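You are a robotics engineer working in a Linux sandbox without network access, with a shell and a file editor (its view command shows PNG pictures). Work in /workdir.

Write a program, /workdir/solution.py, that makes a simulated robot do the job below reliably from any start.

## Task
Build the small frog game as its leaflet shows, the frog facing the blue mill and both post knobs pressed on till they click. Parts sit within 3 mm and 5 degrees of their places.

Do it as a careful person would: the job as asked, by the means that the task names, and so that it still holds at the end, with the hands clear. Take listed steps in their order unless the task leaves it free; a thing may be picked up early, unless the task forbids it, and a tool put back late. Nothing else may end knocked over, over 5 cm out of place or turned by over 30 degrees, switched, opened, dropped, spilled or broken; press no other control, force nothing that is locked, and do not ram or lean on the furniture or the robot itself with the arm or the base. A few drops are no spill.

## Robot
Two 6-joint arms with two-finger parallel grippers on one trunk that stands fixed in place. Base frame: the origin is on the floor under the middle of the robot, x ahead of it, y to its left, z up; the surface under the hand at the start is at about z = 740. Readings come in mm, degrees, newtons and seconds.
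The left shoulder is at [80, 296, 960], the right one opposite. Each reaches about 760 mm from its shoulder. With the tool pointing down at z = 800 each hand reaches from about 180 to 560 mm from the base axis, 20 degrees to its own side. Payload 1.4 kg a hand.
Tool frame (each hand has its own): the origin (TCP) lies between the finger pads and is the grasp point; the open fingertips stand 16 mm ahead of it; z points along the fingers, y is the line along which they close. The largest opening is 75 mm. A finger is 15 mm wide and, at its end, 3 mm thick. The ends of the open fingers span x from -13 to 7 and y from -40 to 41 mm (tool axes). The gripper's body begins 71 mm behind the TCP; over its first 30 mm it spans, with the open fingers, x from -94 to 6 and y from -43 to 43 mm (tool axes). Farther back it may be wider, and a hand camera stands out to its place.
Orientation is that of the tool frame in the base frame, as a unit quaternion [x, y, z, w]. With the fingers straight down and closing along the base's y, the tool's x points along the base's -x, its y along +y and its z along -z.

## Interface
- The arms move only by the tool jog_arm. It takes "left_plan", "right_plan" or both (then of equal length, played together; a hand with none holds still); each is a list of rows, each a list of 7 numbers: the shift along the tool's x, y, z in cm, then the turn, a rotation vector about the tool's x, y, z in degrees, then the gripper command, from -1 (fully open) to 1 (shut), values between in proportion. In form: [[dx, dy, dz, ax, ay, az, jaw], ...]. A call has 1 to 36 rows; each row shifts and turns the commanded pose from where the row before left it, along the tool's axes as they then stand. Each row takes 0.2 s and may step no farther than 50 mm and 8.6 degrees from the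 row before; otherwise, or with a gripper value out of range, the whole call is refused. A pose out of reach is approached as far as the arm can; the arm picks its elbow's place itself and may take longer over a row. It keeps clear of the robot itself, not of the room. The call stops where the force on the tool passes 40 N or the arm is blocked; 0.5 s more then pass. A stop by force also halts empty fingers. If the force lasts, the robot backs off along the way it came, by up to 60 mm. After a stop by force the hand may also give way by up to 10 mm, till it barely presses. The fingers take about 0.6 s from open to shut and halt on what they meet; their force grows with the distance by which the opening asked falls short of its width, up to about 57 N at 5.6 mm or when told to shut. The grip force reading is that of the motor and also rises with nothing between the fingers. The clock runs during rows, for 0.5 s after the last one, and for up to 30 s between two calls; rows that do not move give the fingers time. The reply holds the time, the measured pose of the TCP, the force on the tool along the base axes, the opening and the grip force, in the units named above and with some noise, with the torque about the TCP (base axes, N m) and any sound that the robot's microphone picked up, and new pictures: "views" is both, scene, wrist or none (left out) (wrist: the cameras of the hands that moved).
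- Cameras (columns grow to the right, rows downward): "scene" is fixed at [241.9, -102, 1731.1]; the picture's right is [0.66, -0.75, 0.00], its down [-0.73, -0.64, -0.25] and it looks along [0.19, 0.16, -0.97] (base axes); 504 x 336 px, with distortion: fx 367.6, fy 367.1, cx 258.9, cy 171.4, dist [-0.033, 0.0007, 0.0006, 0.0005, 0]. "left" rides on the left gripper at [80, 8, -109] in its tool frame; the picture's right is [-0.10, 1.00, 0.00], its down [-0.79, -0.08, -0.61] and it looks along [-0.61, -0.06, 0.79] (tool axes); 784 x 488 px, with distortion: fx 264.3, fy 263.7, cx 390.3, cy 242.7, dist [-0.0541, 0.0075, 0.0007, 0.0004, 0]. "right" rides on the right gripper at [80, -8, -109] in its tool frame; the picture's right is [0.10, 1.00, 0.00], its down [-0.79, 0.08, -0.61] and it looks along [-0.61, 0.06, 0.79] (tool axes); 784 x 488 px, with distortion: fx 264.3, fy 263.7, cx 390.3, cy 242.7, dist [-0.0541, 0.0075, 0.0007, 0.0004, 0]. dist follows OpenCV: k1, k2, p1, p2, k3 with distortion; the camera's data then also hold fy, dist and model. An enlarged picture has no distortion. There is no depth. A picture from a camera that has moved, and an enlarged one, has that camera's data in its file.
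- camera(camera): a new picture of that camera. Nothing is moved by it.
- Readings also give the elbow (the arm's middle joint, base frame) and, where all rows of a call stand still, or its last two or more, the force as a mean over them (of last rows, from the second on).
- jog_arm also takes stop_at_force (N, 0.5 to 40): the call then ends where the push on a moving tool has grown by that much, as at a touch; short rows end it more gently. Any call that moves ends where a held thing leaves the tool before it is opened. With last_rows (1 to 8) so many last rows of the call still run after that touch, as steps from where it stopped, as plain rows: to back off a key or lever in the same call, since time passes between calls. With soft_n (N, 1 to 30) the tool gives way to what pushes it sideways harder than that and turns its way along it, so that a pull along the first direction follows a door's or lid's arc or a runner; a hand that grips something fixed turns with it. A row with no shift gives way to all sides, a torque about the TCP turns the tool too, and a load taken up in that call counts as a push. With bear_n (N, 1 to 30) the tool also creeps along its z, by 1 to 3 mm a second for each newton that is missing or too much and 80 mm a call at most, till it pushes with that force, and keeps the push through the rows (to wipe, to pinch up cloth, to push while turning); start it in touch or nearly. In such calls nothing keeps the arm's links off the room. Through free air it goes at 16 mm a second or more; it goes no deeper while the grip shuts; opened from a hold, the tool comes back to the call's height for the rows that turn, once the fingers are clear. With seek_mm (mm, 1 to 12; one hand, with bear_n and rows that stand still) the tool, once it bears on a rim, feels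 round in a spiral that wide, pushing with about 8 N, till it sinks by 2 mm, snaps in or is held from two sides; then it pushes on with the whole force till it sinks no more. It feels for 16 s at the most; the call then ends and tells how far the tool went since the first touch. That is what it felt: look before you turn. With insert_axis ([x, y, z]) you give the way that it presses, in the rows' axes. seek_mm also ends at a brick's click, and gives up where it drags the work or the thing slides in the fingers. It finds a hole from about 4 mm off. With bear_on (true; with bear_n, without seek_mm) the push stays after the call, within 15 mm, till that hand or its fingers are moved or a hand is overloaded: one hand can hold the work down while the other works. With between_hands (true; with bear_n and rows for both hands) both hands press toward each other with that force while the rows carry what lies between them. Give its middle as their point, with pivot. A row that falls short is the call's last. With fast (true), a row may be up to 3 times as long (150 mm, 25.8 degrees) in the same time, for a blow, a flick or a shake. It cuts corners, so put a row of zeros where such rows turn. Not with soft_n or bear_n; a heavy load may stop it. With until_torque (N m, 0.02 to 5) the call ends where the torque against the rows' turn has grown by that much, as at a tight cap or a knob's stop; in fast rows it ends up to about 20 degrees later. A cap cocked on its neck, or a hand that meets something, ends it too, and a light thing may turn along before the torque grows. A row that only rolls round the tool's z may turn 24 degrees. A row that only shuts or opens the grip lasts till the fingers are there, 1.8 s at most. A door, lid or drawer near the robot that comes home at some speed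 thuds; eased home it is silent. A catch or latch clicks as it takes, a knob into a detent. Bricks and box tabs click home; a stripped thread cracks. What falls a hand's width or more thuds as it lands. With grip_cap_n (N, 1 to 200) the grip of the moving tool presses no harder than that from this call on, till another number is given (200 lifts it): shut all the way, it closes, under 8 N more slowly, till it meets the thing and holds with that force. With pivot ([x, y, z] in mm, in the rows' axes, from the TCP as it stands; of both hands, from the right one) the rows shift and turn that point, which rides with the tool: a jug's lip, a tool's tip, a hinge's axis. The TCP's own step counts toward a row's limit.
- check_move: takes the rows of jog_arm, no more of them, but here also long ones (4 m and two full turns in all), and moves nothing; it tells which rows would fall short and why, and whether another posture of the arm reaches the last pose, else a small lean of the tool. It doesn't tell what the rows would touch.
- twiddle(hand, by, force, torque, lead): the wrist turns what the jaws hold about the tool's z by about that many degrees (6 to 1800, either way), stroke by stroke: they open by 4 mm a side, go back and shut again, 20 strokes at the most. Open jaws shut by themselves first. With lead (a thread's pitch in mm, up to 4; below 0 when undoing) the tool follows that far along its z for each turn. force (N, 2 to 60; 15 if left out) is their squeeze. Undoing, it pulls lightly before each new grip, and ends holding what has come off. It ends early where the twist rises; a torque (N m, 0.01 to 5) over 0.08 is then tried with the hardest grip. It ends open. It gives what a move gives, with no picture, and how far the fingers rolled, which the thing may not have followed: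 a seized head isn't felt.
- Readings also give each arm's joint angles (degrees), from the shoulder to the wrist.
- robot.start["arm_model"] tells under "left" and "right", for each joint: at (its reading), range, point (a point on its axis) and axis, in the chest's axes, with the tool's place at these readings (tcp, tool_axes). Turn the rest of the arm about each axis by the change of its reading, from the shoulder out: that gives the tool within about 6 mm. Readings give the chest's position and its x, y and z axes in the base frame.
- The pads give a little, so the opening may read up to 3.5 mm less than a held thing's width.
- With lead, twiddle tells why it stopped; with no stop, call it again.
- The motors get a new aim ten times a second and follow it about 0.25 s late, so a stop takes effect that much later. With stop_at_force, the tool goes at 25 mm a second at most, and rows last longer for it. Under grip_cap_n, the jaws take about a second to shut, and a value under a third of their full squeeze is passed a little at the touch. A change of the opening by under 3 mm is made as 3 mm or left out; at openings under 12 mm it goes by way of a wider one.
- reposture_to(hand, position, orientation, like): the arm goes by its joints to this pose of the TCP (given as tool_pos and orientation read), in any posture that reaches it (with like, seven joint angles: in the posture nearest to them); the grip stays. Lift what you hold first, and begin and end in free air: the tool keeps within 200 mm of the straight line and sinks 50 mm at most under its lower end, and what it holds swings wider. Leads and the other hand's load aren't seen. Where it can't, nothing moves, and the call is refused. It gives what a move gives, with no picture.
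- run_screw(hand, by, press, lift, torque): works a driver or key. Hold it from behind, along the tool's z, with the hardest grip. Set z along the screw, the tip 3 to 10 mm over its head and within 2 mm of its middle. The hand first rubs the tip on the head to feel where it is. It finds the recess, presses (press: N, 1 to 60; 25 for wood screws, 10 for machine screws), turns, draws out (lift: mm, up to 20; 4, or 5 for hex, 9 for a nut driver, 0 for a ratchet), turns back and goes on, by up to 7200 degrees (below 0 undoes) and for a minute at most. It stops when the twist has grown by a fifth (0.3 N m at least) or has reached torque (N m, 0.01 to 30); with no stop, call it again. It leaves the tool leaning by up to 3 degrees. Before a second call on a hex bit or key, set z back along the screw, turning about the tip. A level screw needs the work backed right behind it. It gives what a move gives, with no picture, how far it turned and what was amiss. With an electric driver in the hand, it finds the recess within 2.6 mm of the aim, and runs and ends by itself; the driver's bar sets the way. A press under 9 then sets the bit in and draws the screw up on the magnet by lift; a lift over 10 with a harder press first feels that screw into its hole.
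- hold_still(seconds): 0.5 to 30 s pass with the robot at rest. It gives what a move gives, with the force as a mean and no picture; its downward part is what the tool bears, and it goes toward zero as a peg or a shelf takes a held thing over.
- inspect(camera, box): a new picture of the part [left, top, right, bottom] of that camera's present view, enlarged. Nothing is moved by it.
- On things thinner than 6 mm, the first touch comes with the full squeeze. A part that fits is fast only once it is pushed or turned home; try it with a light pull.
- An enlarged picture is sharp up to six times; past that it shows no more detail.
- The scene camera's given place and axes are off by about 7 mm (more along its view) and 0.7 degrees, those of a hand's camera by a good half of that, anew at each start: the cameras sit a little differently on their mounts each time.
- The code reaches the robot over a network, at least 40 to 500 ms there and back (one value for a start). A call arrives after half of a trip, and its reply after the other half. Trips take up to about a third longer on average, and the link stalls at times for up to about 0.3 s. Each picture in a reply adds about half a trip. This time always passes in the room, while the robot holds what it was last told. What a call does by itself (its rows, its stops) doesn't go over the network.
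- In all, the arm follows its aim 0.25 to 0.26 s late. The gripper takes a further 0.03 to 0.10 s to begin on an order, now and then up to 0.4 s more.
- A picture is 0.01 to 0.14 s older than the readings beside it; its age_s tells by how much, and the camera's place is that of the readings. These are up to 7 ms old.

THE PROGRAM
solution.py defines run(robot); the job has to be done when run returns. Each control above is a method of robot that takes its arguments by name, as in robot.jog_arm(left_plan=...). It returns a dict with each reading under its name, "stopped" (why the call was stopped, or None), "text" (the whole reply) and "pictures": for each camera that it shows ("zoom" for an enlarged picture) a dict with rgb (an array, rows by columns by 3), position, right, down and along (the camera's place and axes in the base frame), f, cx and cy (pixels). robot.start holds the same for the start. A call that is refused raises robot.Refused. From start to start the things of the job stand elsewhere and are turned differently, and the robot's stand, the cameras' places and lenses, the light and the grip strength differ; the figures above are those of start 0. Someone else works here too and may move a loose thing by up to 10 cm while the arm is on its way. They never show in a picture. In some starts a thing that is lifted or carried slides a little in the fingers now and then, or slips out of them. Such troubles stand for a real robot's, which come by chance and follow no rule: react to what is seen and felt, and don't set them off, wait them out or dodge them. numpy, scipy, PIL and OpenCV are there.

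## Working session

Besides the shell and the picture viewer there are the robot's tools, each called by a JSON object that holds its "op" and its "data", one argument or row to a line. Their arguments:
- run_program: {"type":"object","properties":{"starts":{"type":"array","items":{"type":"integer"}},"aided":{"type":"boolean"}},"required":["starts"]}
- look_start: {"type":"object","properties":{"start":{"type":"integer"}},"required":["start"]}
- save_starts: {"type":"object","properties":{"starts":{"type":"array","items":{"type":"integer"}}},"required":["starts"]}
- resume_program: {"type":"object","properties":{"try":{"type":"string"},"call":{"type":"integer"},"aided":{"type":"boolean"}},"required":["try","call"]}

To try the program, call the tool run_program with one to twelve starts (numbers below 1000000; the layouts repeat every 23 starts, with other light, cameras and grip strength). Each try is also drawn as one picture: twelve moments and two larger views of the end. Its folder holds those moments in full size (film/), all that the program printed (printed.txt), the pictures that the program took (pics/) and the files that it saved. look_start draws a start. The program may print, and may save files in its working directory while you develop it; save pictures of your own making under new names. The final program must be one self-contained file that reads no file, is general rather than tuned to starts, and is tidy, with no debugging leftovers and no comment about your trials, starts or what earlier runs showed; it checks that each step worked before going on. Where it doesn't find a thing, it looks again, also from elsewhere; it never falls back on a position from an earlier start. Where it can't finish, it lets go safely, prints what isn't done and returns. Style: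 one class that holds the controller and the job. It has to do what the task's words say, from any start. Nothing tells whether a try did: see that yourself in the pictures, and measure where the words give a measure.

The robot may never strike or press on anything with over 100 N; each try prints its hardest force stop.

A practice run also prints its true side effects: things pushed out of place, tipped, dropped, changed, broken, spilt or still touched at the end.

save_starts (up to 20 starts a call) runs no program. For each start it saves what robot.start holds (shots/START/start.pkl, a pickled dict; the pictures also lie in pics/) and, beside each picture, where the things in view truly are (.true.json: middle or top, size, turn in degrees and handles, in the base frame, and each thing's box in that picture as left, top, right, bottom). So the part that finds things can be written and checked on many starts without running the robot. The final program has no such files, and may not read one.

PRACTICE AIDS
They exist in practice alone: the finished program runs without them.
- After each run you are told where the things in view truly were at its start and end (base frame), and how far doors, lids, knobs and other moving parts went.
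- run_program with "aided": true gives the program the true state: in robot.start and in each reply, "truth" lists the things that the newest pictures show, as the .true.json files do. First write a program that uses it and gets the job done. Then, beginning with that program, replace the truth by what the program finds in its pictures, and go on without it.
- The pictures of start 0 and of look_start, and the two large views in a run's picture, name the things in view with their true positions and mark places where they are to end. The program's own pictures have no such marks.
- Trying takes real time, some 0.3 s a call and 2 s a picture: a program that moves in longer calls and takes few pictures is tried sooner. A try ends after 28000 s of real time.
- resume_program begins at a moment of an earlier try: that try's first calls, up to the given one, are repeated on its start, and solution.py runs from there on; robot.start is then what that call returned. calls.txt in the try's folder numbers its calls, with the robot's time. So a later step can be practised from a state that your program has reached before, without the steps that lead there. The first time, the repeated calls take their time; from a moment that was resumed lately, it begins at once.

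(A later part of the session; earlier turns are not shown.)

```bash
cd /workdir && grep "^EXC" runs/042_start136/notes.txt; cat src/c_kit.py src/e_arm.py
```

```text
EXC LinAlgError('SVD did not converge') [('build', 2409), ('attempt', 2467), ('attempt', 2378), ('step', 2346), ('fetch', 2333), ('put', 2461), ('put', 2322), ('seat', 2169), ('home_in', 1326), ('glide', 1317), ('apart', 80), ('offset', 69), ('turn_of', 32), ('scipy.spatial.transform._rotation.Rotation.from_matrix', 1159), ('svd', 1862), ('_raise_linalgerror_svd_nonconvergence', 172)]
# ---------------------------------------------------------------- the kit
# A model stands on z = 0. The base's x runs along its width and its tall posts are at +y.

TABLE, DECK, RAIL = 740.0, 44.0, 134.0
HALF_TURN = [np.eye(4), spin(180 * Z)]
PEG_HOLES = [(0, 5, 15.2), (0, 75, 11.2)] + [(x, y, 9.2) for x in (-17, 17) for y in (-98, -53)]
ROUND_HOLES = ((0, -50), (-58, 30), (58, 30))
SLOTS = [(kind, pose((0, y, 10))) for kind, y in (("side board", -38), ("side board", 0), ("back board", 38))]


def peg(x, half, top):
    return convex([(x + a * w, b * w, z) for a in (-1, 1) for b in (-1, 1)
                   for w, z in ((half - 1.9, 0), (half, 2), (half, top))], YELLOW)


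def board_shape(top, colour, fillet):
    """A board with a bevelled foot; its top edge runs through these corners."""
    half = top[-1][0]
    faces = [(x, y, z) for x, z in top + [(half, 2.5), (-half, 2.5)] for y in (-4, 4)]
    return shape([convex(faces + [(x, y, 0) for x in (-half, half) for y in (-1.8, 1.8)], colour, fillet)], spacing=5)


def slot_wall(middle, side, gap, width, top):
    """Section of one wall of a slot in the base, with its lead-in at the top."""
    return [(middle + side * a, z) for a, z in
            ((gap, DECK), (gap + width, DECK), (gap + width, top), (gap + 2, top), (gap, top - 3))]


def base_shape():
    pieces = [block((-110, 110), (-95, 95), (30, DECK), GREEN, 0.2), block((-110, 110), (-87, 95), (0, 30), RED, 0.5),
              block((-102, 102), (-95, -87), (0, 14), RED, 0.5)]
    rims = [rim(square(0, 30, 15.1), DECK, GREEN)] + [rim(ring(15.1, 24) + hole, DECK, GREEN) for hole in ROUND_HOLES]
    for s in (-1, 1):
        pieces += [block((s * 88, s * 110), (-95, -73), (DECK, DECK + 30), RED, 0.8),
                   block((s * 88, s * 110), (73, 95), (DECK, RAIL), RED, 0.8),
                   lathe([(4, RAIL), (4, 154), (1.5, 157)], 2, (s * 99, 84), WOOD, 16)]
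        for t in (-1, 1):
            pieces += [prism(slot_wall(s * 99, t, 4.5, 5, DECK + 30), 1, (-73, -65), RED),
                       prism(slot_wall(s * 99, t, 4.5, 5, DECK + 30), 1, (65, 73), RED),
                       prism(slot_wall(84, t, 4.5, 5, DECK + 86), 0, (s * 80, s * 88), RED),
                       prism(slot_wall(-50, t, 3, 5, DECK + 29), 0, (s * 19, s * 23), YELLOW)]
        rims += [rim(square(s * x, -50, 9.1), DECK, GREEN) for x in (41, 75)]
    return shape(pieces, rims)


def frog_shape():
    body = lathe([(14, 11.5), (20, 17), (21.3, 24), (20.7, 31), (17.7, 36.5), (11, 40.6), (3, 42.5)], 2, (0, 0.2), YELLOW, 24)
    pieces = [peg(0, 7, 16), convex(body.points * (1, 1.05, 1), YELLOW),
              block((-15.9, 15.9), (-32.9, -9), (20.3, 24.6), YELLOW, 1.4),
              block((-15.9, 15.9), (0, 25.9), (-2.6, 2.6), YELLOW, 1.4, pose((0, -32, 44.9), turn(-19 * X))),
              block((-12.9, 12.9), (-23.7, -12), (25.2, 38.2), PLAIN, 1.5)]
    for s in (-1, 1):
        pieces += [oval((s * 19, 8, 19.1), (6.5, 14.9, 9.2), YELLOW), oval((s * 16, -20, 15.1), (4.9, 7.9, 4), YELLOW),
                   oval((s * 10, -16, 46.7), (5.3, 5.3, 5.3), YELLOW)]
    return shape(pieces, spacing=3)


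def mill_shape():
    return shape([lathe([(2.2, -27), (2.5, -26.7), (2.5, 26.7), (2.2, 27)], 0, (0, 12.7), PLAIN, 12)]
                 + [block((-17.5, 17.5), (-17, 17), (-1, 1), BLUE, 0.2, pose(12.7 * Z, turn(a * X))) for a in (45, -45)], spacing=3)


def bridge_shape():
    return shape([block((-23, 23), (-6, 6), (31.5, 40), YELLOW, 2)] + [peg(x, 4, 11.4) for x in (-17, 17)]
                 + [block((x - 6, x + 6), (-6, 6), (11.4, 31.5), YELLOW, 0.6) for x in (-17, 17)], spacing=3)


def sun_shape():
    return shape([peg(0, 5, 11.4), block((-9, 9), (-6, 6), (11.4, 15.5), YELLOW, 0.8),
                  lathe([(18.7, -5.1), (20, -3.9), (20, 3.9), (18.7, 5.1)], 1, (0, 32.9), YELLOW, 24)], spacing=3)


def knob_shape():
    return shape([lathe([(10.7, 0), (10.7, 12)], 2, (0, 0), CREAM, 24),
                  lathe([(10.5, 12), (11.5, 15.6), (8.2, 23.1), (2, 26)], 2, (0, 0), CREAM, 24)], spacing=3)


def rail_shape():
    return shape([block((-112, 112), (-12, 12), (0, 13), GREEN, 0.2)],
                 [rim(outline, 13, GREEN) for outline in (square(0, 0, 11), ring(4.6, 16) + (99, 0), ring(4.6, 16) - (99, 0))], 5)


def board_holder_shape():
    return shape([block((-75, 75), (-52.5, 52.5), (0, 10), WOOD, 0.8)]
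                 + [block((x - 7.7, x + 7.7), (y + s * 5, y + s * 11.5), (10, 28), WOOD, 0.5)
                    for x in (-45.3, 45.3) for y in (-38, 0, 38) for s in (-1, 1)], spacing=10)


def peg_holder_shape():
    return shape([block((-30, 30), (-115, 95), (0, 24), WOOD, 0.2), block((-30, 30), (95, 115), (0, 11), WOOD, 0.2)],
                 [rim(square(*hole), 24, WOOD) for hole in PEG_HOLES], 10)


def described(model, colour, same=(np.eye(4),), twins=(), plays=(0 * Z,), hub=None, touchy=(), **more):
    """The model with its main colour, the turns that leave it looking the same or (about the hub) nearly so, and what else is known of it."""
    hub = pose(model.middle if hub is None else hub)
    twins, plays = ([hub @ spin(vector) @ inverse(hub) for vector in turns] for turns in (twins, plays))
    vars(model).update(colour_of=colour, same=np.array(same), twins=twins, plays=plays, touchy=list(touchy), **more)
    return model


# slices: level cuts, each (colour, z), by which it is searched for.
# seats: the part's poses on the base. plays: turns that it may have there. lift: how far above its seat it first meets the base.
# pinches: where it may be gripped, each (middle, closing axis, width, what that grip costs). touchy: more, which have to be square.
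# rests: turns from upright in which it may be put on the table, each with a cost.
UPRIGHT = 0 * Z
KIT = {
    "base": described(base_shape(), GREEN, slices=((GREEN, DECK - 3), (RED, DECK + 15), (RED, DECK + 65))),
    "board holder": described(board_holder_shape(), WOOD, HALF_TURN),
    "peg holder": described(peg_holder_shape(), WOOD, slices=((DARK, 24),), holes=np.array(PEG_HOLES)[:, :2]),
    "frog": described(
        frog_shape(), YELLOW, seats=[pose((0, 30, DECK - 11))], lift=11,
        rests=[(UPRIGHT, 1), (31 * X, 2), (-157 * X, 2)] + [((6, s * 36, 0), 1.5) for s in (1, -1)] + [(s * 111 * Y, 2) for s in (1, -1)],
        pinches=[((0, -15, 37), X, 38.5, 0), ((0, -4, 38), X, 38.5, 0.4), ((0, 8, 20), X, 51.2, 1), ((0, -5.2, 23), Y, 55, 2),
                 ((0, 0, 21.2), Z, 42.5, 2)]),
    "mill": described(
        mill_shape(), BLUE, [half @ pose(12.7 * Z) @ spin(a * X) @ pose(-12.7 * Z) for half in HALF_TURN for a in (0, 90, 180, 270)],
        seats=[pose((0, -50, DECK + 22.5 - 12.7))], plays=(0 * X, 45 * X), lift=9, rests=[(UPRIGHT, 0)],
        pinches=[((0, 0, 12.7), X, 54, 0), ((0, 8.5, 21.2), turn(45 * X) @ Z, 2, 0.8)], touchy=[((0, 0, 24), Y, 25.4, 0.8)]),
    "bridge": described(
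        bridge_shape(), YELLOW, HALF_TURN, seats=[pose((x, -50, DECK - 11.4)) for x in (58, -58)], lift=11.4,
        rests=[(UPRIGHT, 2.5), (90 * X, 0), (180 * X, 0.7), (90 * Y, 1.5)], twins=(180 * X, 90 * Y, -90 * Y),
        pinches=[((0, 0, 35), Y, 12, 0), ((16, 0, 30), Y, 12, 0.3), ((0, 0, 30), X, 46, 0.2), ((0, 3, 30), X, 46, 0.5),
                 ((17, 0, 19), X, 12, 0.8), ((0, 0, 35.7), Z, 8.5, 0.8), ((17, 0, 20), Z, 40, 2)]),
    "side board": described(
        board_shape([(-72, 30), (42, 70), (72, 70)], RED, 0.2), RED,
        seats=[pose((x, 0, DECK), turn(90 * Z)) for x in (99, -99)], lift=30, rests=[(UPRIGHT, 1)], glancing=9,
        pinches=[((x, 0, min(45 + 0.35 * x, 58)), Y, 8, abs(x - 10) / 60) for x in (-45, -25, -5, 15, 35, 55)]),
    "back board": described(
        board_shape([(-87, 89), (87, 89)], CREAM, 0.5), CREAM, HALF_TURN,
        seats=[pose((0, 84, DECK))], lift=90, rests=[(UPRIGHT, 1.5)],
        pinches=[((x, 0, 78), Y, 8, abs(x) / 60) for x in (0, 25, 45, 60, 72)]),
    "rail": described(
        rail_shape(), GREEN, HALF_TURN, slices=((GREEN, 10),), seats=[pose((0, 84, RAIL))], lift=23, rests=[(UPRIGHT, 0)],
        pinches=[((x, 0, 8), Y, 24, abs(x) / 45) for x in (0, 25, 50, 75)]),
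    "knob": described(
        knob_shape(), CREAM, [spin(a * Z) for a in range(0, 360, 20)], seats=[pose((x, 84, RAIL + 13)) for x in (99, -99)], lift=10,
        rests=[(UPRIGHT, 0), (90 * X, 9)], pinches=[((0, 0, 14), X, 22.3, 0)]),
    "sun": described(
        sun_shape(), YELLOW, HALF_TURN, seats=[pose((0, 84, RAIL + 13 - 11.4))], lift=11.4,
        rests=[(UPRIGHT, 3), (92 * X, 0.3), (59.5 * Y, 1.2), (-59.5 * Y, 1.2)],
        twins=[a * Y for a in range(30, 360, 30)], hub=(0, 0, 32.9),
        pinches=[((0, 0, 37), Y, 10.2, 0), ((0, 0, 6), X, 10, 1.5), ((0, 0, 26.4), Z, 52.9, 2)]
        + [((0, 0, 32.9), turn(a * Y) @ X, 40, 0.3 + abs(a) / 50) for a in range(0, 46, 15)]),
}
BOARDS = described(together([(KIT[kind], slot) for kind, slot in SLOTS]), RED, slices=((RED, 36), (RED, 60), (CREAM, 92)))
ORDER = ("frog", "mill", "bridge", "bridge", "side board", "side board", "back board", "rail", "knob", "knob", "sun")


@functools.lru_cache(None)
def assembly(seated):
    """The base with these parts on it, each (kind, number of its seat)."""
    return together([(KIT["base"], np.eye(4))] + [(KIT[kind], KIT[kind].seats[k]) for kind, k in seated])


# ---------------------------------------------------------------- the gripper, in the tool's frame

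WIDEST = 75.1
SPARE = (15, 12, 9)             # mm by which the fingers open beyond a part's width; in a tight seat, less
PADS = pose((0, 0, 10))         # where the fingertips press
EYE = np.array([80, 0, -109])   # about where the camera sits
BACK = pose((0, 0, -28))        # from a grip to where the hand starts its approach
FINGER = ((15.5, (-5, 5.5), (0, 2.3)), (-12, (-26, 6.5), (0, 7)), (-52, (-70, 6.5), (4, 23.5)), (-68, (-94, 6.5), (5, 24)))


def fingers(gap, sections=FINGER):
    return [piece for s in (-1, 1) for piece in loft([(z, xs, s * (gap / 2 + np.array(ys))) for z, xs, ys in sections], DARK)]


@functools.lru_cache(None)
def gripper(gap):
    """What the gripper hides from its camera."""
    return shape(fingers(gap) + [block((-100, 14), (-62, 62), (-66, -170), DARK)])


@functools.lru_cache(None)
def hand_balls(gap):
    """Points on the fingers and balls round the rest of the hand, as rows of x, y, z and radius."""
    near, far = skin_of(fingers(gap, FINGER[:2]), 4.5), skin_of(fingers(gap, FINGER[1:]), 9)
    body = [(x, y, -85, 18) for x in np.linspace(-80, -8, 5) for y in np.linspace(-30, 30, 4)]
    body += [(-44, 0, z, 36) for z in (-115, -140)] + [(-44, 0, -175, 50)]
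    body += [(x, 0, -122, 12) for x in (0, 20, 40, 60)] + [(84, y, -113, 15) for y in (-7, 7)]
    return np.vstack([np.c_[near, np.zeros(len(near))], np.c_[far, np.ones(len(far))], body])


def hand_at(tools, gap, load=None):
    """The balls of the hand, and the points of its load, at these tool poses."""
    balls = hand_balls(round(gap))
    if load is not None:
        balls = np.vstack([balls, np.c_[load, np.zeros(len(load))]])
    points = carry(tools, balls[:, :3])
    return np.concatenate([points, np.broadcast_to(balls[:, 3:], points.shape[:-1] + (1,))], -1)


def opening_for(width, spare=SPARE[0]):
    return min(width + spare, WIDEST)


def hand_clears(model, tools, gap):
    """The room between the hand and the model at each tool pose, given in the model's frame."""
    balls = hand_at(tools, gap)
    return (distance_to(model, balls[..., :3]) - balls[..., 3]).min(-1)


def joined(*tables):
    """Tables of equal columns, one after the other."""
    return Record(**{key: np.concatenate([vars(table)[key] for table in tables]) for key in vars(tables[0])})


def rows_of(table, which):
    return Record(**{key: column[which] for key, column in vars(table).items()})


@functools.lru_cache(None)
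def grips_of(kind, askew=False):
    """The grips of a part: tool poses in its frame, of those that look the same one each, with widths and costs.

    Grips that are askew do not meet the part's faces squarely; they serve to fetch it from a tight place.
    """
    model, tables = KIT[kind], []
    twists = [(a, 0, b) for a in (-26, -13, 0, 13, 26) for b in (-36, -24, -12, 0, 12, 24, 36) if a or b] if askew else [0 * Z]
    for middle, axis, width, cost in model.pinches + ([] if askew else model.touchy):
        poses, costs = [], []
        for angle, flip, (depth, more) in itertools.product(range(0, 360, 8), (1, -1), ((12.5, 0.9), (9, 0.3), (4, 0))):
            along = turn(angle * axis) @ unit(np.cross(axis, np.cross(axis, Y if axis is Z else Z)))
            tool = pose(middle - depth * along, np.c_[np.cross(flip * axis, along), flip * axis, along])
            if not poses or np.abs((model.same @ tool)[:, None] - poses).max((2, 3)).min() > 0.01:
                if hand_clears(model, tool, width + 3) > 0.3:
                    poses.append(tool)
                    costs.append((cost + more, depth))
        costs, depths = np.transpose(costs)
        for twist in twists:
            about = pose(depths[:, None] * Z)
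            tools = poses @ about @ spin(twist) @ inverse(about)
            wide = min(width + norm(twist) // 12 * 6, WIDEST - 9)
            good = np.minimum(hand_clears(model, tools, opening_for(wide)), hand_clears(model, tools @ BACK, opening_for(wide))) > 3
            alike = {key: np.array([value] * len(tools)) for key, value in dict(width=wide, square=not askew, middle=middle, axis=axis).items()}
            tables.append(rows_of(Record(pose=tools, depth=depths, cost=costs + norm(twist) / 12, **alike), good))
    return joined(*tables)


def squared(at, grip):
    """How a part, at that pose in the tool's frame, lies once the fingers have shut on it with that grip."""
    axis, middle = at[:3, :3] @ grip.axis, carry(at, grip.middle)
    swing = unit(np.cross(axis, np.sign(axis[1]) * Y)) * np.degrees(np.arccos(min(abs(axis[1]), 1)))
    return pose(middle * (1, 0, 1)) @ spin(swing) @ pose(-middle) @ at
# ---------------------------------------------------------------- arms

HANDS = ("left", "right")
SHOULDER = {"left": np.array([60.0, 300.0, 960.0]), "right": np.array([60.0, -300.0, 960.0])}
UPPER, FORE, WRIST, BEND = 264.0, 252.3, 74.0, 13.77
LINKS = np.array([(20, 0, 0), (0, 0, UPPER), (0, 0, FORE), (0, 0, WRIST), (0, 0, 0), (44, 0, 166.3)], float)
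AXES = np.array([Z, Y, Y, Y, X, Z])
LOWEST = np.array([-140, -60, 4, BEND - 88, -88, -118])
HIGHEST = np.array([140, 118, 140, BEND + 88, 88, 118])
PLAY = np.array([0.15, 0.04, 0, 0, 0.05, 0.03])       # degrees by which a link trails its motor
GIVE = np.array([0, 0.05, 0.1, 0.3, 0.8, 0.3])        # degrees for each N m
SOFT = np.repeat((0.72, 5.7), 3)                      # degrees by which a motor yields to each N m
WEIGHTS = ((1, (0, 0, 150), 11.8), (2, (0, 0, 140), 8.8), (3, (0, 0, 50), 3.9), (5, (10, 0, 50), 9.8))     # link, where, N
MOST_SLIP = 8.0     # degrees of a joint that an error of the arm's footing can amount to
TRUNK = np.array([(167, 411, 849), (30, 288, 1022)])        # the outer corners of the robot's two blocks
BULK = ((2, 0 * Z, 90), (2, 85 * Z, 90), (2, 170 * Z, 90), (3, 0 * Z, 42), (4, 0 * Z, 42),
        (6, (-44, 0, -90), 77), (6, (70, -8, -109), 27), (6, (70, 8, -109), 27), (6, (-5, 0, -10), 44))


def chain(hand, joints):
    """The frames of the six links, each at its joint, and then of the tool, for any stack of joint angles."""
    frames, end = [], pose(SHOULDER[hand])
    for axis, link, angle in zip(AXES, LINKS, np.moveaxis(np.radians(joints), -1, 0)):
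        cross, angle = np.cross(np.eye(3), axis), np.asarray(angle)[..., None, None]
        frames.append(end @ pose(axes=np.eye(3) + np.sin(angle) * cross + (1 - np.cos(angle)) * cross @ cross))
        end = frames[-1] @ pose(link)
    return frames + [end]


def tool_at(hand, joints):
    return chain(hand, joints)[-1]


def joints_for(hand, tool, reached=False):
    """Joint angles that give the tool poses; NaN where the arm is too short, unless it is known to have reached them."""
    x, z = tool[..., :3, 0], tool[..., :3, 2]
    wrist = carry(tool, -LINKS[5]) - SHOULDER[hand]
    swing = np.arctan2(wrist[..., 1], wrist[..., 0])
    out, side = (np.stack([np.cos(a), np.sin(a), 0 * a], -1) for a in (swing, swing + np.pi / 2))
    pitch = np.arctan2((z * out).sum(-1), z[..., 2]) % (2 * np.pi)
    level = np.cos(pitch)[..., None] * out - np.sin(pitch)[..., None] * Z
    r, h = norm(wrist[..., :2]) - LINKS[0, 0] - WRIST * np.sin(pitch), wrist[..., 2] - WRIST * np.cos(pitch)
    cosine = (r * r + h * h - UPPER ** 2 - FORE ** 2) / (2 * UPPER * FORE)
    elbow = np.arccos(np.where(np.abs(cosine) < 0.999, cosine, 0.999 if reached else np.nan))
    lift = np.arctan2(r, h) - np.arctan2(FORE * np.sin(elbow), UPPER + FORE * np.cos(elbow))
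    return np.degrees(np.stack([swing, lift, elbow, pitch - lift - elbow, -np.arcsin(np.clip((z * side).sum(-1), -1, 1)),
                                np.arctan2((x * np.cross(z, level)).sum(-1), (x * level).sum(-1))], -1))


def stretching(joints):
    """The joints' turns for six small corrections. The third is one of reach, for which a nearly straight elbow turns far."""
    turns = np.eye(6)
    turns[1:4, 2] = np.array([-0.5, 1, -0.5]) * 0.6 / max(np.sin(np.radians(joints[2] / 2)), 0.14)
    return turns


def bulk_of(hand, joints):
    """The middles of the balls round the arm."""
    frames = chain(hand, joints)
    return np.stack([carry(frames[link], point) for link, point, _ in BULK], -2)


def leeway(hand, joints):
    """How many degrees the joints are inside their ranges and short of bringing the arm to the trunk.

    A nearly straight elbow gains little reach for a degree.
    """
    margins = np.minimum(np.minimum(joints - LOWEST, HIGHEST - joints).min(-1), (joints[..., 2] ** 2 - 64) / 120)
    margins = np.array(np.nan_to_num(margins, nan=-99))
    points = bulk_of(hand, joints[margins > -3])
    points[..., 1] = np.abs(points[..., 1])
    rooms = norm(np.maximum(points[..., None, :] - TRUNK, 0)).min(-1) - [radius for _, _, radius in BULK]
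    margins[margins > -3] = np.minimum(margins[margins > -3], (rooms.min(-1) - 7) / 2.5)
    return margins


def slip(hand, errors, joints):
    """By how much the joints' true angles exceed their readings.

    The errors are those of the joints' zeros and of the arm's footing. The links also give under their own weight.
    """
    frames = np.stack(chain(hand, joints), -3)
    axes, origins = (frames[..., :6, :3, :3] @ AXES[..., None])[..., 0], frames[..., :3, 3]
    torques = sum(np.cross(carry(frames[..., link, :, :], middle)[..., None, :] - origins[..., :6, :], -Z * newtons / 1000)
                  * (np.arange(6) <= link)[:, None] for link, middle, newtons in WEIGHTS)
    slopes = np.concatenate([np.radians(np.cross(axes, origins[..., 6:, :] - origins[..., :6, :])), axes], -1)
    shift = errors[6:9] + np.radians(np.cross(errors[9:12], origins[..., 6, :] - SHOULDER[hand]))
    twist = np.concatenate(np.broadcast_arrays(shift, errors[9:12]), -1)
    footing = np.linalg.solve(np.swapaxes(slopes, -1, -2), twist[..., None])[..., 0]
    footing *= MOST_SLIP / np.maximum(np.abs(footing).max(-1), MOST_SLIP)[..., None]
    return errors[:6] + footing + (torques * axes).sum(-1) * GIVE


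def yielding(hand, tool, point, force):
    """By how much the motors have to be aimed beyond where they stand for the tool to press with that force at the point."""
    frames = np.stack(chain(hand, joints_for(hand, tool, True))[:6])
    return SOFT * (np.cross((frames[:, :3, :3] @ AXES[..., None])[..., 0], point - frames[:, :3, 3]) @ force) / 1000


def true_tool(hand, errors, joints):
    """Where the tool is at these joint readings."""
    return tool_at(hand, joints + slip(hand, errors, joints))


def readings_for(hand, errors, tool, rounds=4):
    """The joint readings at which the tool truly has these poses."""
    true = joints_for(hand, tool)
    readings = true - errors[:6]
    near = ((readings > LOWEST - MOST_SLIP) & (readings < HIGHEST + MOST_SLIP)).all(-1)
    for _ in range(rounds):
        readings[near] = true[near] - slip(hand, errors, readings[near])
    return readings


def ease(hand, errors, tools, lift, least=0.8):
    """What it costs the arm to be at each tool pose, to back off from it and to lift from it; infinite where it cannot.

    Joints near their ends cost more, and so does a leaning tool.
    """
    margins = np.full(tools.shape[:-2], 99.0)
    for outer, inner in ((pose(lift * Z), np.eye(4)), (np.eye(4), np.eye(4)), (np.eye(4), BACK)):
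        good = margins > least
        margins[good] = np.minimum(margins[good], leeway(hand, readings_for(hand, errors, outer @ tools[good] @ inner, 1)))
    costs = 2.5 * ramp(margins, 13, 2.5) ** 2 + 7 * ramp(margins, 2.5, 0) + 1.2 * (1 + tools[..., 2, 2])
    return np.where(margins > least, costs, np.inf)


def room_between(joints):
    """The room between the two arms, with the joint angles given by hand."""
    left, right = (bulk_of(hand, joints[hand]) for hand in HANDS)
    return norm(left[..., :, None, :] - right[..., None, :, :]).min((-1, -2)) - 130
```

```bash
cd /workdir && cat src/d_vision.py src/f_find.py
```

```text
# ---------------------------------------------------------------- pictures

WOBBLE = 2.0        # mm by which views from different postures disagree
ROUGH = 0.2         # mm by which a model's edges may be off
SHADE = np.float32(1 / 64)      # the unit in which a view keeps its colours


def project(view, points):
    """Pixels of points that are given in the camera's frame."""
    xy = points[..., :2] / np.maximum(points[..., 2:], 1.0)
    if view.dist is not None:
        k1, k2, p1, p2 = view.dist[:4]
        x, y = xy[..., :1], xy[..., 1:]
        r2 = np.minimum(x * x + y * y, 5)
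        xy = xy * (1 + k1 * r2 + k2 * r2 * r2) + np.concatenate(
            [2 * p1 * x * y + p2 * (r2 + 2 * x * x), p1 * (r2 + 2 * y * y) + 2 * p2 * x * y], -1)
    return xy * view.focal + view.centre


def rays_of(view, pixels):
    """Directions, in the camera's frame, that the pixels look along."""
    pixels = np.asarray(pixels, float)
    rays = np.concatenate([(pixels - view.centre) / view.focal, np.ones_like(pixels[..., :1])], -1)
    for _ in range(8):
        rays[..., :2] += (pixels - project(view, rays)) / view.focal
    return unit(rays)


def within(view, pixels, margin=0):
    return ((pixels >= margin) & (pixels <= view.size - 1 - margin)).all(-1)


def sample(image, pixels):
    """The image's values at an array (n, m, 2) of pixels."""
    return cv2.remap(image, pixels.astype(np.float32), None, cv2.INTER_LINEAR, borderMode=cv2.BORDER_REPLICATE)


def ramp(value, low, high):
    return np.clip((value - low) / (high - low), 0, 1)


def likeness(rgb):
    """How well each colour of the kit fits each of these values, from 0 to 1, along a new last axis."""
    r, g, b = np.moveaxis(np.log(rgb + 5), -1, 0)
    warm, cold, light = r - g, b - g, rgb.max(-1)
    shining_red = ramp(warm, 0.12, 0.22) * ramp(cold + 0.25 * warm, -0.05, 0.02) * ramp(light, 80, 120)
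    pale = 0.07 * ramp(light, 120, 170)
    return np.stack([
        ramp(warm, -0.04, -0.16) * ramp(cold, 0.08, -0.04),
        np.maximum(ramp(warm, 0.42, 0.58) * ramp(cold + 0.6 * warm, -0.28, -0.12), shining_red),
        ramp(cold, -0.56, -0.78) * ramp(warm, 0.7, 0.52) * ramp(warm - 0.5 * cold, 0.05, 0.25),
        ramp(cold, 0.12, 0.25) * ramp(warm, -0.04, -0.15),
        ramp(warm, 0.16, 0.11) * ramp(warm + pale, -0.08, -0.03) * ramp(cold, -0.5, -0.38) * ramp(cold - pale, -0.03, -0.1) * ramp(light, 35, 65),
        ramp(warm, 0.1, 0.17) * ramp(warm, 0.5, 0.4) * ramp(cold, -0.72, -0.6) * ramp(cold, -0.12, -0.24),
        ramp(cold, -0.22, -0.12) * ramp(cold, 0.25, 0.15) * ramp(np.abs(warm), 0.2, 0.1) * ramp(light, 130, 90),
        np.full_like(warm, 0.5)], -1)


def make_view(picture, balance=np.ones(3)):
    """The picture with its colours balanced. What is too bright to have a colour is taken for cream."""
    rgb = picture["rgb"].astype(np.float32) * np.float32(balance)
    glare = (ramp(picture["rgb"].max(-1), 235.0, 252.0) * ramp(picture["rgb"].min(-1), 170.0, 200.0))[..., None]
    rgb = np.float32(rgb + glare * (rgb[..., 1:2] * (1.03, 1.0, 0.82) - rgb))
    axes = np.c_[picture["right"], picture["down"], picture["along"]]
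    return Record(rgb=np.uint16(cv2.GaussianBlur(rgb, (0, 0), 0.6) / SHADE), size=np.array(rgb.shape[1::-1]),
                  focal=np.array([picture["f"], picture.get("fy", picture["f"])]),
                  centre=np.array([picture["cx"], picture["cy"]]), dist=picture.get("dist"), wobble=WOBBLE,
                  camera=pose(picture["position"], Rotation.from_matrix(axes).as_matrix()))


def tied(view, seen, at):
    """The view, with its camera moved so that what it shows at the pose seen comes to lie at the other pose."""
    return changed(view, camera=at @ inverse(seen) @ view.camera, wobble=0.4)


def visible_outline(view, model, at, others, count):
    """About so many outline points of the model, which lies at that pose in the camera's frame."""
    eye = inverse(at)[:3, 3]
    pixel = max(norm(eye - model.middle) - model.radius / 2, 40) / view.focal[0]
    line = outline(model, eye, max(2 * pixel, 16 * model.radius / count))
    line.points, line.across = carry(at, line.points), line.across @ at[:3, :3].T
    keep = (line.points[:, 2] > 25) & within(view, project(view, line.points), 3)
    for other, other_at in others:
        back = inverse(other_at)
        keep[keep] = ~hidden(other, back[:3, 3], carry(back, line.points[keep]))
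    return Record(**{key: value[keep] for key, value in vars(line).items()})


def find_edges(view, line, reach, inward):
    """For each outline point, the three best edges of the picture across it, within reach pixels.

    inward is what an edge counts that has the model's colour on both sides, or a dull colour for cream in the shade.
    """
    pixels = project(view, line.points)
    along = project(view, line.points + 0.05 * unit(np.cross(line.points, line.across))) - pixels
    normals = unit(along[:, ::-1] * (1, -1))
    normals *= np.sign((normals * (project(view, line.points + 0.05 * line.across) - pixels)).sum(1))[:, None]
    stride = max(0.5, reach / 16)
    side = int(np.ceil(2.0 / stride))
    steps = np.arange(-int(reach / stride) - side - 1, int(reach / stride) + side + 2) * stride
    track = pixels[:, None] + steps[None, :, None] * normals[:, None]
    profile = sum(sample(view.rgb, track + k * unit(along)[:, None]) * SHADE for k in (-1, 0, 1)) / 3
    slope = ndimage.gaussian_filter1d(profile, max(0.7, 0.6 / stride), axis=1, order=1, mode="nearest")
    slope = np.sqrt((slope ** 2).sum(2) + 2 * slope.var(2) * 3)[:, side:-side]
    inner, outer = profile[:, :-2 * side], profile[:, 2 * side:]
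    contrast = np.log(outer + 12) - np.log(inner + 12)
    strength = np.sqrt((contrast ** 2).mean(2) + 3 * contrast.var(2))
    rows = np.arange(len(pixels))
    like_in = likeness(inner)
    like_in[..., CREAM] = np.maximum(like_in[..., CREAM], inward * (1 - like_in[..., :CREAM].max(-1)))
    like_in, like_out = like_in[rows, :, line.colour], likeness(outer)[rows, :, line.colour]
    kind = line.kind[:, None]
    fits = np.where(kind == 1, like_in * (1 - (1 - inward) * like_out), np.where(
        kind == 2, like_in * (contrast.mean(2) < 0), inward * np.minimum(like_in, like_out)))
    weight = (strength ** 2 / (strength ** 2 + 0.12 ** 2) * (0.1 * inward + fits))[:, 1:-1]
    before, here, after = slope[:, :-2], slope[:, 1:-1], slope[:, 2:]
    weight *= (here > before) & (here >= after) & (here > 0.25 * ndimage.maximum_filter1d(here, 2 * side + 1, axis=1))
    places = steps[side + 1:-side - 1] + stride * np.clip(0.5 * (after - before) / (2 * here - before - after + 1e-6), -0.5, 0.5)
    best = np.argsort(-weight, 1)[:, :3]
    return Record(pixels=pixels, normals=normals, places=np.take_along_axis(places, best, 1),
                  weights=np.take_along_axis(weight, best, 1))


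def match_edges(view, points, edges, origin, swell, spread):
    """Misses (pixels), weights and the misses' slopes with respect to a shift and turn about the origin."""
    pixels = project(view, points)
    misses = edges.places - (((pixels - edges.pixels) * edges.normals).sum(1) + swell)[:, None]
    weights = edges.weights / (1 + (misses / spread) ** 2) ** 2
    pick = np.arange(len(points)), weights.argmax(1)
    slopes = np.stack([((project(view, points + 0.01 * axis) - pixels) * edges.normals).sum(1) * 100 for axis in (X, Y, Z)], 1)
    return misses[pick], weights[pick], np.c_[slopes, np.radians(np.cross(points - origin, slopes))]


def fit(model, start, sights, slack, doubt=(30.0, 20.0), count=500, by_last=False):
    """Refines the model's pose on the edges in the sights, each (view, camera's pose, other models and poses).

    slack is how far (mm) the start may be off; doubt is how firmly it is kept (mm and degrees, or a
    6 x 6 information matrix). The model may be a little too stout or slim, and each of several cameras a little
    out of place; by_last takes the last one's place for exact. The result tells how well the outline matched.
    """
    size = 7 + 3 * len(sights)
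    exact = [(by_last or len(sights) == 1) and norm(camera[:3, 3] - sights[-1][1][:3, 3]) < 0.5 for _, camera, _ in sights]
    prior = np.diag(np.r_[np.ones(6), ROUGH, np.repeat(np.where(exact, 1e-3, [view.wobble for view, _, _ in sights]), 3)] ** -2.0)
    prior[:6, :6] = np.diag(np.repeat(doubt, 3) ** -2.0) if np.ndim(doubt) == 1 else doubt
    middle = pose(model.middle)
    at, swell, nudges = start @ middle, 0.0, np.zeros((len(sights), 3))
    finest = min(norm(at[:3, 3] - camera[:3, 3]) / view.focal[0] for view, camera, _ in sights)
    rounds = [slack * 0.45 ** k for k in range(8) if slack * 0.45 ** k > 3 * finest] + [3 * finest]
    for reach in rounds:
        found = []
        for k, (view, camera, others) in enumerate(sights):
            back = inverse(camera)
            here = back @ pose(nudges[k]) @ at
            line = visible_outline(view, model, here @ inverse(middle), [(m, back @ p) for m, p in others],
                                   count if reach == rounds[-1] else count // 2)
            if len(line.points) > 3:
                scale = view.focal[0] / norm(here[:3, 3])
                edges = find_edges(view, line, max(3.0, reach * scale), 0.4 - 0.35 * ramp(reach, 1.0, 3.0))
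                found.append((k, view, back, carry(inverse(here), line.points), edges, scale, line.kind > 0))
        if not found:
            return Record(pose=start, score=0.0, share=0.0, points=0)
        for narrow in (0.6, 0.45, 0.3, 0.22):
            information, pull, matched, total = np.zeros((size, size)), np.zeros(size), 0.0, 0
            for k, view, back, points, edges, scale, contour in found:
                here, spread = back @ pose(nudges[k]) @ at, max(3.0, reach * scale) * narrow
                misses, weights, slopes = match_edges(view, carry(here, points), edges, here[:3, 3], swell * scale * contour, spread)
                slopes = (slopes.reshape(-1, 2, 3) @ back[:3, :3]).reshape(-1, 6)
                slopes = np.c_[slopes, scale * contour, np.kron(np.eye(len(sights))[k], slopes[:, :3])]
                trust = weights / (spread ** 2 + (ROUGH * scale) ** 2) * min(0.5, 40 / len(points))
                information += slopes.T @ (slopes * trust[:, None])
                pull += slopes.T @ (misses * trust)
                matched += np.minimum(2.5 * weights, 1)[contour].sum()
                total += contour.sum()
            step = np.linalg.solve(information + prior, pull + prior @ np.r_[offset(at, start @ middle), -swell, -nudges.ravel()])
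            at, swell, nudges = moved(at, step[:6]), swell + step[6], nudges + step[7:].reshape(-1, 3)
    return Record(pose=at @ inverse(middle), score=matched, share=matched / max(total, 1), points=total)


def best_fit(model, starts, *how):
    """The fit, from one of the starts, that matches the most edges."""
    return max((fit(model, start, *how) for start in starts), key=lambda result: result.score)


def hopped(result, about, steps, model, *how):
    """The result, fitted anew from these steps (shifts and turns in the frame about) to either side, for as long as that pays."""
    hops = about @ moved(np.eye(4), np.vstack([steps, np.negative(steps)])) @ inverse(about)
    for _ in range(4):
        before, result = result, unless_beaten(result, 1.08, model, hops @ result.pose if result.share < 0.8 else [], *how)
        if result is before:
            break
    return result


def unless_beaten(result, by, model, starts, *how):
    """The result, or else a fit from one of the starts that is so many times as good."""
    best = max([result] + [fit(model, start, *how) for start in starts], key=lambda other: other.score * other.share)
    return best if best.score * best.share > by * result.score * result.share else result
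# ---------------------------------------------------------------- finding things

TURNS = Rotation.random(12000, random_state=0).as_matrix()


def sheet(view, model, at, grow=0):
    """A mask of the pixels that the model covers; it lies at that pose in the camera's frame."""
    mask = np.zeros(view.rgb.shape[:2], np.uint8)
    for piece in model.pieces:
        points = carry(at, piece.points)
        if points[:, 2].max() > 20:
            pixels = np.clip(project(view, points), -4000, 4000)
            cv2.fillConvexPoly(mask, cv2.convexHull(np.int32(np.round(pixels))), 1)
    return cv2.dilate(mask, np.ones((2 * grow + 1,) * 2, np.uint8))


def grey_balance(view, tool):
    """Gains for the three colours that make the grey fingers look grey, wood look like wood and the scene of middling brightness."""
    mask = sheet(view, shape(fingers(WIDEST, FINGER[:3])), inverse(view.camera) @ tool)
    grey = np.median(view.rgb[cv2.erode(mask, np.ones((25, 25), np.uint8)) > 0] * SHADE + 2, 0)
    gains = grey[1] / grey * np.clip(95 / np.median(view.rgb[:200, :, 1] * SHADE), 0.7, 2.2)
    levels = np.log(view.rgb * SHADE * gains + 5)
    casts = levels - levels[..., 1:2] - (0.17, 0, -0.22)
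    wood = (np.abs(casts) < 0.1).all(-1)
    return gains * np.exp(-0.8 * np.median(casts[wood], 0)) if wood.mean() > 0.08 else gains


def uncovered(view, covers):
    """A mask of the pixels that neither the hand nor one of these models, each with its pose, covers."""
    mask = view.free.copy()
    for model, at in covers:
        mask[sheet(view, model, inverse(view.camera) @ at, 2) > 0] = 0
    return mask


def table_grid(cell):
    """Points over the part of the table that the arms can reach, as an array (x, y, 3)."""
    return np.stack(np.meshgrid(np.arange(140, 780, cell), np.arange(-540, 540, cell), [TABLE], indexing="ij"), -1)[:, :, 0]


def reach_to(points):
    """How far the points lie from the nearer shoulder, seen from above."""
    return np.min([norm((points - at)[..., :2]) for at in SHOULDER.values()], 0)


def votes(views, maps, masks, points):
    """The mean of the views' maps at the points, and by how many views each point is seen."""
    total, count = 0.0, 0.0
    for view, values, mask in zip(views, maps, masks):
        inside = carry(inverse(view.camera), points)
        pixels = project(view, inside)
        seen = within(view, pixels, 2) & (inside[..., 2] > 0.45 * norm(inside)) & (norm(inside) < 620)
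        seen = seen * sample(mask, pixels)
        total, count = total + seen * sample(values, pixels), count + seen
    return total / np.maximum(count, 1e-6), count


def colour_map(view, colour, scale=1.0):
    """Where the view, of so many pixels to the mm, shows the colour. Cream has to be lighter than what lies round it, holes darker."""
    values = np.ascontiguousarray(likeness(view.rgb * SHADE)[..., colour])
    light = view.rgb[..., 1] * SHADE + 5
    if colour == CREAM:
        return values * ramp(light / cv2.morphologyEx(light, cv2.MORPH_OPEN, np.ones((int(22 * scale) * 2 + 1,) * 2)), 1.2, 1.55)
    if colour == DARK:
        return ramp(light / cv2.morphologyEx(light, cv2.MORPH_CLOSE, np.ones((19, 19))), 0.75, 0.4)
    return values


def standing_poses(model, views, covers, count):
    """Upright poses on the table at which the model's level slices, each (colour, z), best match the views."""
    cell = 4.0
    grid = table_grid(cell)
    side = np.arange(-int(model.radius / cell) - 4, int(model.radius / cell) + 5) * cell
    patch = np.stack(np.meshgrid(side, side, [0.0], indexing="ij"), -1)[:, :, 0]
    masks = [uncovered(view, covers) for view in views]
    scores, yaws = 0.0, np.arange(0, 360 // len(model.same), 3)
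    for colour, z in model.slices:
        mean, seen = votes(views, [colour_map(view, colour) for view in views], masks, grid + z * Z)
        if colour == DARK:
            depth = norm(patch[:, :, None, :2] - model.holes).min(-1) - 4
        else:
            depth = depth_in([p for p in model.pieces if p.colour == colour], patch + z * Z)
        inside, beside = ramp(depth, 2, -2), (depth > 5) & (depth < 17)
        stamp = np.float32(inside / inside.sum() - beside / beside.sum())
        middle = (len(side) - 1) / 2
        scores = scores + np.array([
            cv2.filter2D(np.float32((mean - 0.2) * np.minimum(seen / min(len(views), 2), 1)), -1,
                         cv2.warpAffine(stamp, cv2.getRotationMatrix2D((middle, middle), float(yaw), 1), stamp.shape),
                         borderType=cv2.BORDER_CONSTANT) for yaw in yaws])
    peaks = np.argwhere(scores == ndimage.maximum_filter(scores, (9, 7, 7), mode="wrap"))
    peaks = peaks[np.argsort(-scores[tuple(peaks.T)])[:count]]
    return [pose(grid[i, j], turn(yaws[k] * Z)) for k, i, j in peaks]


def colour_spots(views, colour, covers, floor, region):
    """Points a little above the floor's height, in the region of the table's grid, at which the views agree on the colour.

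    Each comes with its strength.
    """
    grid = table_grid(4.0) + floor * Z
    maps, masks = [colour_map(view, colour) for view in views], [uncovered(view, covers) for view in views]
    heights, scores = (6, 15, 26, 38), []
    for z in heights:
        mean, seen = votes(views, maps, masks, grid + z * Z)
        scores.append(ndimage.gaussian_filter(mean * ramp(seen, 0.9, 2) * seen / (seen + 0.5), 1.2) * region(grid))
    best = np.max(scores, 0)
    spots = []
    for i, j in sorted(np.argwhere((best == ndimage.maximum_filter(best, 5)) & (best > 0.2)), key=lambda p: -best[tuple(p)]):
        point = grid[i, j] + heights[np.argmax([score[i, j] for score in scores])] * Z
        if all(norm(point - other) > 34 for other, _ in spots):
            spots.append((point, best[i, j]))
    return spots


def blob_at(sight, colour, point, radius, covers):
    """The patch of the colour that the sight shows within the radius of the point, and which pixels are open to view."""
    view, camera, others = sight
    inside = carry(inverse(camera), point)
    scale = view.focal[0] * norm(inside) / inside[2] ** 2
    middle = np.int32(project(view, inside)).tolist()
    near, far = (cv2.circle(np.zeros(view.rgb.shape[:2], np.uint8), middle, int(r * scale), 1, -1) for r in (radius / 4, radius))
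    coarse = np.stack(np.meshgrid(*[np.arange(3.5, size, 8) for size in view.size]), -1)
    points = carry(camera, rays_of(view, coarse.reshape(-1, 2)) * (norm(inside) - 12))
    behind = np.any([hidden(model, carry(inverse(at), camera[:3, 3]), carry(inverse(at), points)) for model, at in others], 0)
    open_ = uncovered(view, covers) & (1 - cv2.resize(np.uint8(behind).reshape(coarse.shape[:2]), view.size.tolist()))
    mask = np.uint8(cv2.GaussianBlur(colour_map(view, colour, scale), (0, 0), 0.4 * scale) > 0.45) & far & open_
    _, labels = cv2.connectedComponents(cv2.dilate(mask, np.ones((int(3 * scale) + 1,) * 2)))
    touching = np.bincount(labels[(near & mask) > 0], minlength=2)
    mask &= np.isin(labels, np.flatnonzero(touching > max(0.15 * touching.max(), 12 * scale ** 2)))
    return Record(view=view, camera=camera, mask=mask, open=open_, scale=scale)


def tangent_planes(blob):
    """Planes through the camera that touch the blob where it is open to view: unit normals and offsets."""
    pixels = cv2.convexHull(cv2.findNonZero(blob.mask))[:, 0]
    rays = rays_of(blob.view, pixels) @ blob.camera[:3, :3].T
    middle = unit(rays.mean(0))
    first = unit(np.cross(middle, blob.camera[:3, 1]))
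    ways = ring(1, 16) @ [first, np.cross(middle, first)]
    spans = (rays @ ways.T) / (rays @ middle)[:, None]
    free = cv2.erode(blob.open, np.ones((11, 11)), borderValue=0)[tuple(pixels[spans.argmax(0)].T[::-1])] > 0
    normals = unit(ways - spans.max(0)[:, None] * middle)[free]
    return normals, normals @ blob.camera[:3, 3]


def poses_within(model, blobs, near, turns, count):
    """The poses, among these turns, in which the model best fills the blobs."""
    planes = [tangent_planes(blob) for blob in blobs]
    normals, offsets = (np.concatenate(column) for column in zip(*planes))
    if len(normals) < 5:
        return []
    slopes = np.c_[normals, block_diag(*[normal for normal, _ in planes])]
    coloured = np.vstack([piece.points for piece in model.pieces if piece.colour == model.colour_of])
    size, corners = slopes.shape[1], np.float32(coloured[ConvexHull(coloured).vertices] - model.middle)
    prior = np.diag(np.r_[[0.004] * 3, [WOBBLE ** -2] * (size - 3)])
    wanted = offsets - normals @ near - np.stack([(np.float32(normal @ turns) @ corners.T).max(1) for normal in normals], 1)
    weights = np.ones_like(wanted)
    for _ in range(3):
        shifts = np.linalg.solve((weights @ (slopes[:, :, None] * slopes[:, None]).reshape(-1, size * size)).reshape(-1, size, size)
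                                 + prior, ((weights * wanted) @ slopes)[..., None])[..., 0]
        misses = wanted - shifts @ slopes.T
        weights = 1 / (1 + (misses / 2) ** 2)
    costs = np.log1p((misses / 1.5) ** 2).mean(1)
    best = np.argsort(costs)[:600]
    poses, costs, shifts = pose(near + shifts[best, :3], turns[best]) @ pose(-model.middle), costs[best], shifts[best]
    for k, blob in enumerate(blobs, 1):
        outside = cv2.distanceTransform(blob.open - blob.mask, cv2.DIST_L2, 3) / blob.scale
        points = carry(inverse(blob.camera) @ pose(shifts[:, 3 * k:3 * k + 3]) @ poses, model.skin[::len(model.skin) // 250 + 1])
        costs = costs + 3 * np.log1p(sample(outside, project(blob.view, points)) ** 2).mean(1) / len(blobs)
    chosen = []
    for k in np.argsort(costs):
        if len(chosen) < count and all(apart(poses[k], poses[j] @ model.same)[1].min() > 22 for j in chosen):
            chosen.append(k)
    return list(poses[chosen])


def overlap(model, at, blob):
    """How well the model, at that pose, covers the blob and no more, from 0 to 1."""
    drawn = sheet(blob.view, model, inverse(blob.camera) @ at) & blob.open
    return (drawn & blob.mask).sum() / max((drawn | blob.mask).sum(), 1)


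def spill(model, at, blob):
    """The area, in square mm, of the blob that lies clear outside the model at that pose."""
    drawn = sheet(blob.view, model, inverse(blob.camera) @ at, round(1.5 * blob.scale))
    return (blob.mask > drawn).sum() / blob.scale ** 2


def right_twin(model, result, blobs, refit):
    """The result, or else a twin of it, refitted, that covers the blobs better and leaves far less of them outside."""
    def mean(measure, result):
        return np.mean([measure(model, result.pose, blob) for blob in blobs])

    outside = mean(spill, result)
    best = max([result] + [refit(result.pose @ twin) for twin in model.twins if outside > 25], key=lambda twin: mean(overlap, twin))
    return best if mean(overlap, best) > 0.72 and mean(spill, best) < 0.5 * outside else result


def recognise(model, point, blobs, sights, things):
    """The model's best fit to the blobs at the point, in any attitude; its merit tells how good that is.

    It should neither sink into the table nor float over it and the things.
    """
    def judged(start):
        result = fit(model, start, sights, 6, count=300)
        skin = carry(result.pose, model.skin)
        height = skin[:, 2].min() - TABLE
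        afloat = min([height] + [distance_to(thing.model, carry(inverse(thing.pose), skin)).min() for thing in things])
        cover = np.mean([overlap(model, result.pose, blob) for blob in blobs])
        result.merit = result.share * (0.3 + cover) / (1 + max(-height - 6, afloat - 6, 0) / 8)
        return result

    level = np.array([turn(yaw * Z) @ turn(rest) for yaw in range(0, 360, 6) for rest, _ in model.rests])
    resting = poses_within(model, blobs, point, level, 3) + [pose(point - model.middle)]
    starts = poses_within(model, blobs, point, TURNS, 5) + resting + [settled(model, at, 30) for at in resting]
    best = max(map(judged, starts), key=lambda result: result.merit)
    best = max([best] + [judged(best.pose @ twin) for twin in model.twins], key=lambda result: result.merit)
    return right_twin(model, best, blobs, judged)


def shifted_to_match(view, model, at, reach):
    """The pose swung about the camera, by up to reach pixels, so that its outline best parts its colours from the rest."""
    line = visible_outline(view, model, inverse(view.camera) @ at, view.hand, 300)
    keep = (line.kind == 1) & (line.colour != PLAIN)
    if keep.sum() < 5:
        return at
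    pixels, colours = project(view, line.points[keep]), line.colour[keep]
    normals = unit(project(view, line.points[keep] + 0.05 * line.across[keep]) - pixels)
    shifts = np.array(list(itertools.product(np.linspace(-reach, reach, 31), repeat=2)))
    inner, outer = (np.clip(pixels + shifts[:, None] + k * max(1, reach / 30) * normals, 0, view.size - 1).astype(int) for k in (-1.5, 2.5))
    like = likeness(view.rgb * SHADE)
    gains = (like[inner[..., 1], inner[..., 0], colours] - like[outer[..., 1], outer[..., 0], colours]).sum(1)
    before, after = rays_of(view, pixels.mean(0) + [(0, 0), shifts[gains.argmax()]])
    return view.camera @ spin(np.degrees(np.cross(before, after))) @ inverse(view.camera) @ at


def levelled(at):
    """The nearest pose that stands upright on the table."""
    return pose((*at[:2, 3], TABLE), turn(heading(at) * Z))


def bottom(model, at):
    """The height of the model's lowest point at that pose."""
    return carry(at, model.corners)[..., 2].min(-1)


def settled(model, at, reach=5):
    """The pose, set on the table if the model is within reach of it."""
    height = bottom(model, at) - TABLE
    return raised(at, -height) if height < reach else at


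def right_way_up(kind, at):
    """The pose of a part, turned over if it is a plain bar or board that seems to be upside down."""
    return at @ pose(2 * KIT[kind].middle) @ spin(180 * X) if kind in ("back board", "rail") and at[2, 2] < -0.5 else at


def in_place(kind, at, place):
    """Whether a part seen at that pose is so near the place that it has to be in its seat. The mill may be turned about its axle."""
    model = KIT[kind]
    lean = np.degrees(norm(at[:3, 0] - place[:3, 0] if kind == "mill" else at[:3, 2] - place[:3, 2]))
    turned = np.degrees(norm(at[:3, 0] - place[:3, 0])) > (4.2 if kind == "sun" else 25)
    return norm((carry(at, model.middle) - carry(place, model.middle)) / (6, 6, 4.2)) < 1 and lean < 6 and not turned


def gap_between(thing, other):
    return distance_to(other.model, carry(inverse(other.pose) @ thing.pose, thing.model.skin)).min()


def bare_table(views, things):
    """A mask, over the table's grid, of the wood on which nothing unknown stands: between the things and, well within its edges, beside them."""
    grid = table_grid(4.0)
    covers = [(thing.model, thing.pose) for thing in things]
    maps = (ramp(colour_map(view, WOOD), 0, 0.3) for view in views)
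    shares, seen = votes(views, maps, [uncovered(view, covers) for view in views], grid)
    feet = np.vstack([carry(thing.pose, thing.model.corners) for thing in things])[:, :2]
    beyond = np.maximum(feet.min(0) - grid[..., :2], grid[..., :2] - feet.max(0)).max(-1)
    wood = ndimage.median_filter(np.where(seen < 0.5, beyond < 12, shares), 7) > 0.2
    inland = ndimage.distance_transform_edt(wood & (wood[(beyond < 0).any(1)].mean(0) > 0.6)) * 4
    return wood & (beyond < 0) | (inland > 25 + beyond / 3) & (beyond < 130) & (grid[..., 0] < feet[:, 0].max())


def footprints(things):
    """A mask, over the table's grid, of where the things stand."""
    grid = table_grid(4.0)
    mask = np.zeros(grid.shape[:2], np.uint8)
    for thing in things:
        for piece in thing.model.pieces:
            cells = (carry(thing.pose, piece.points) - grid[0, 0])[:, 1::-1] / 4
            cv2.fillConvexPoly(mask, cv2.convexHull(np.int32(np.round(cells))), 1)
    return mask > 0
```

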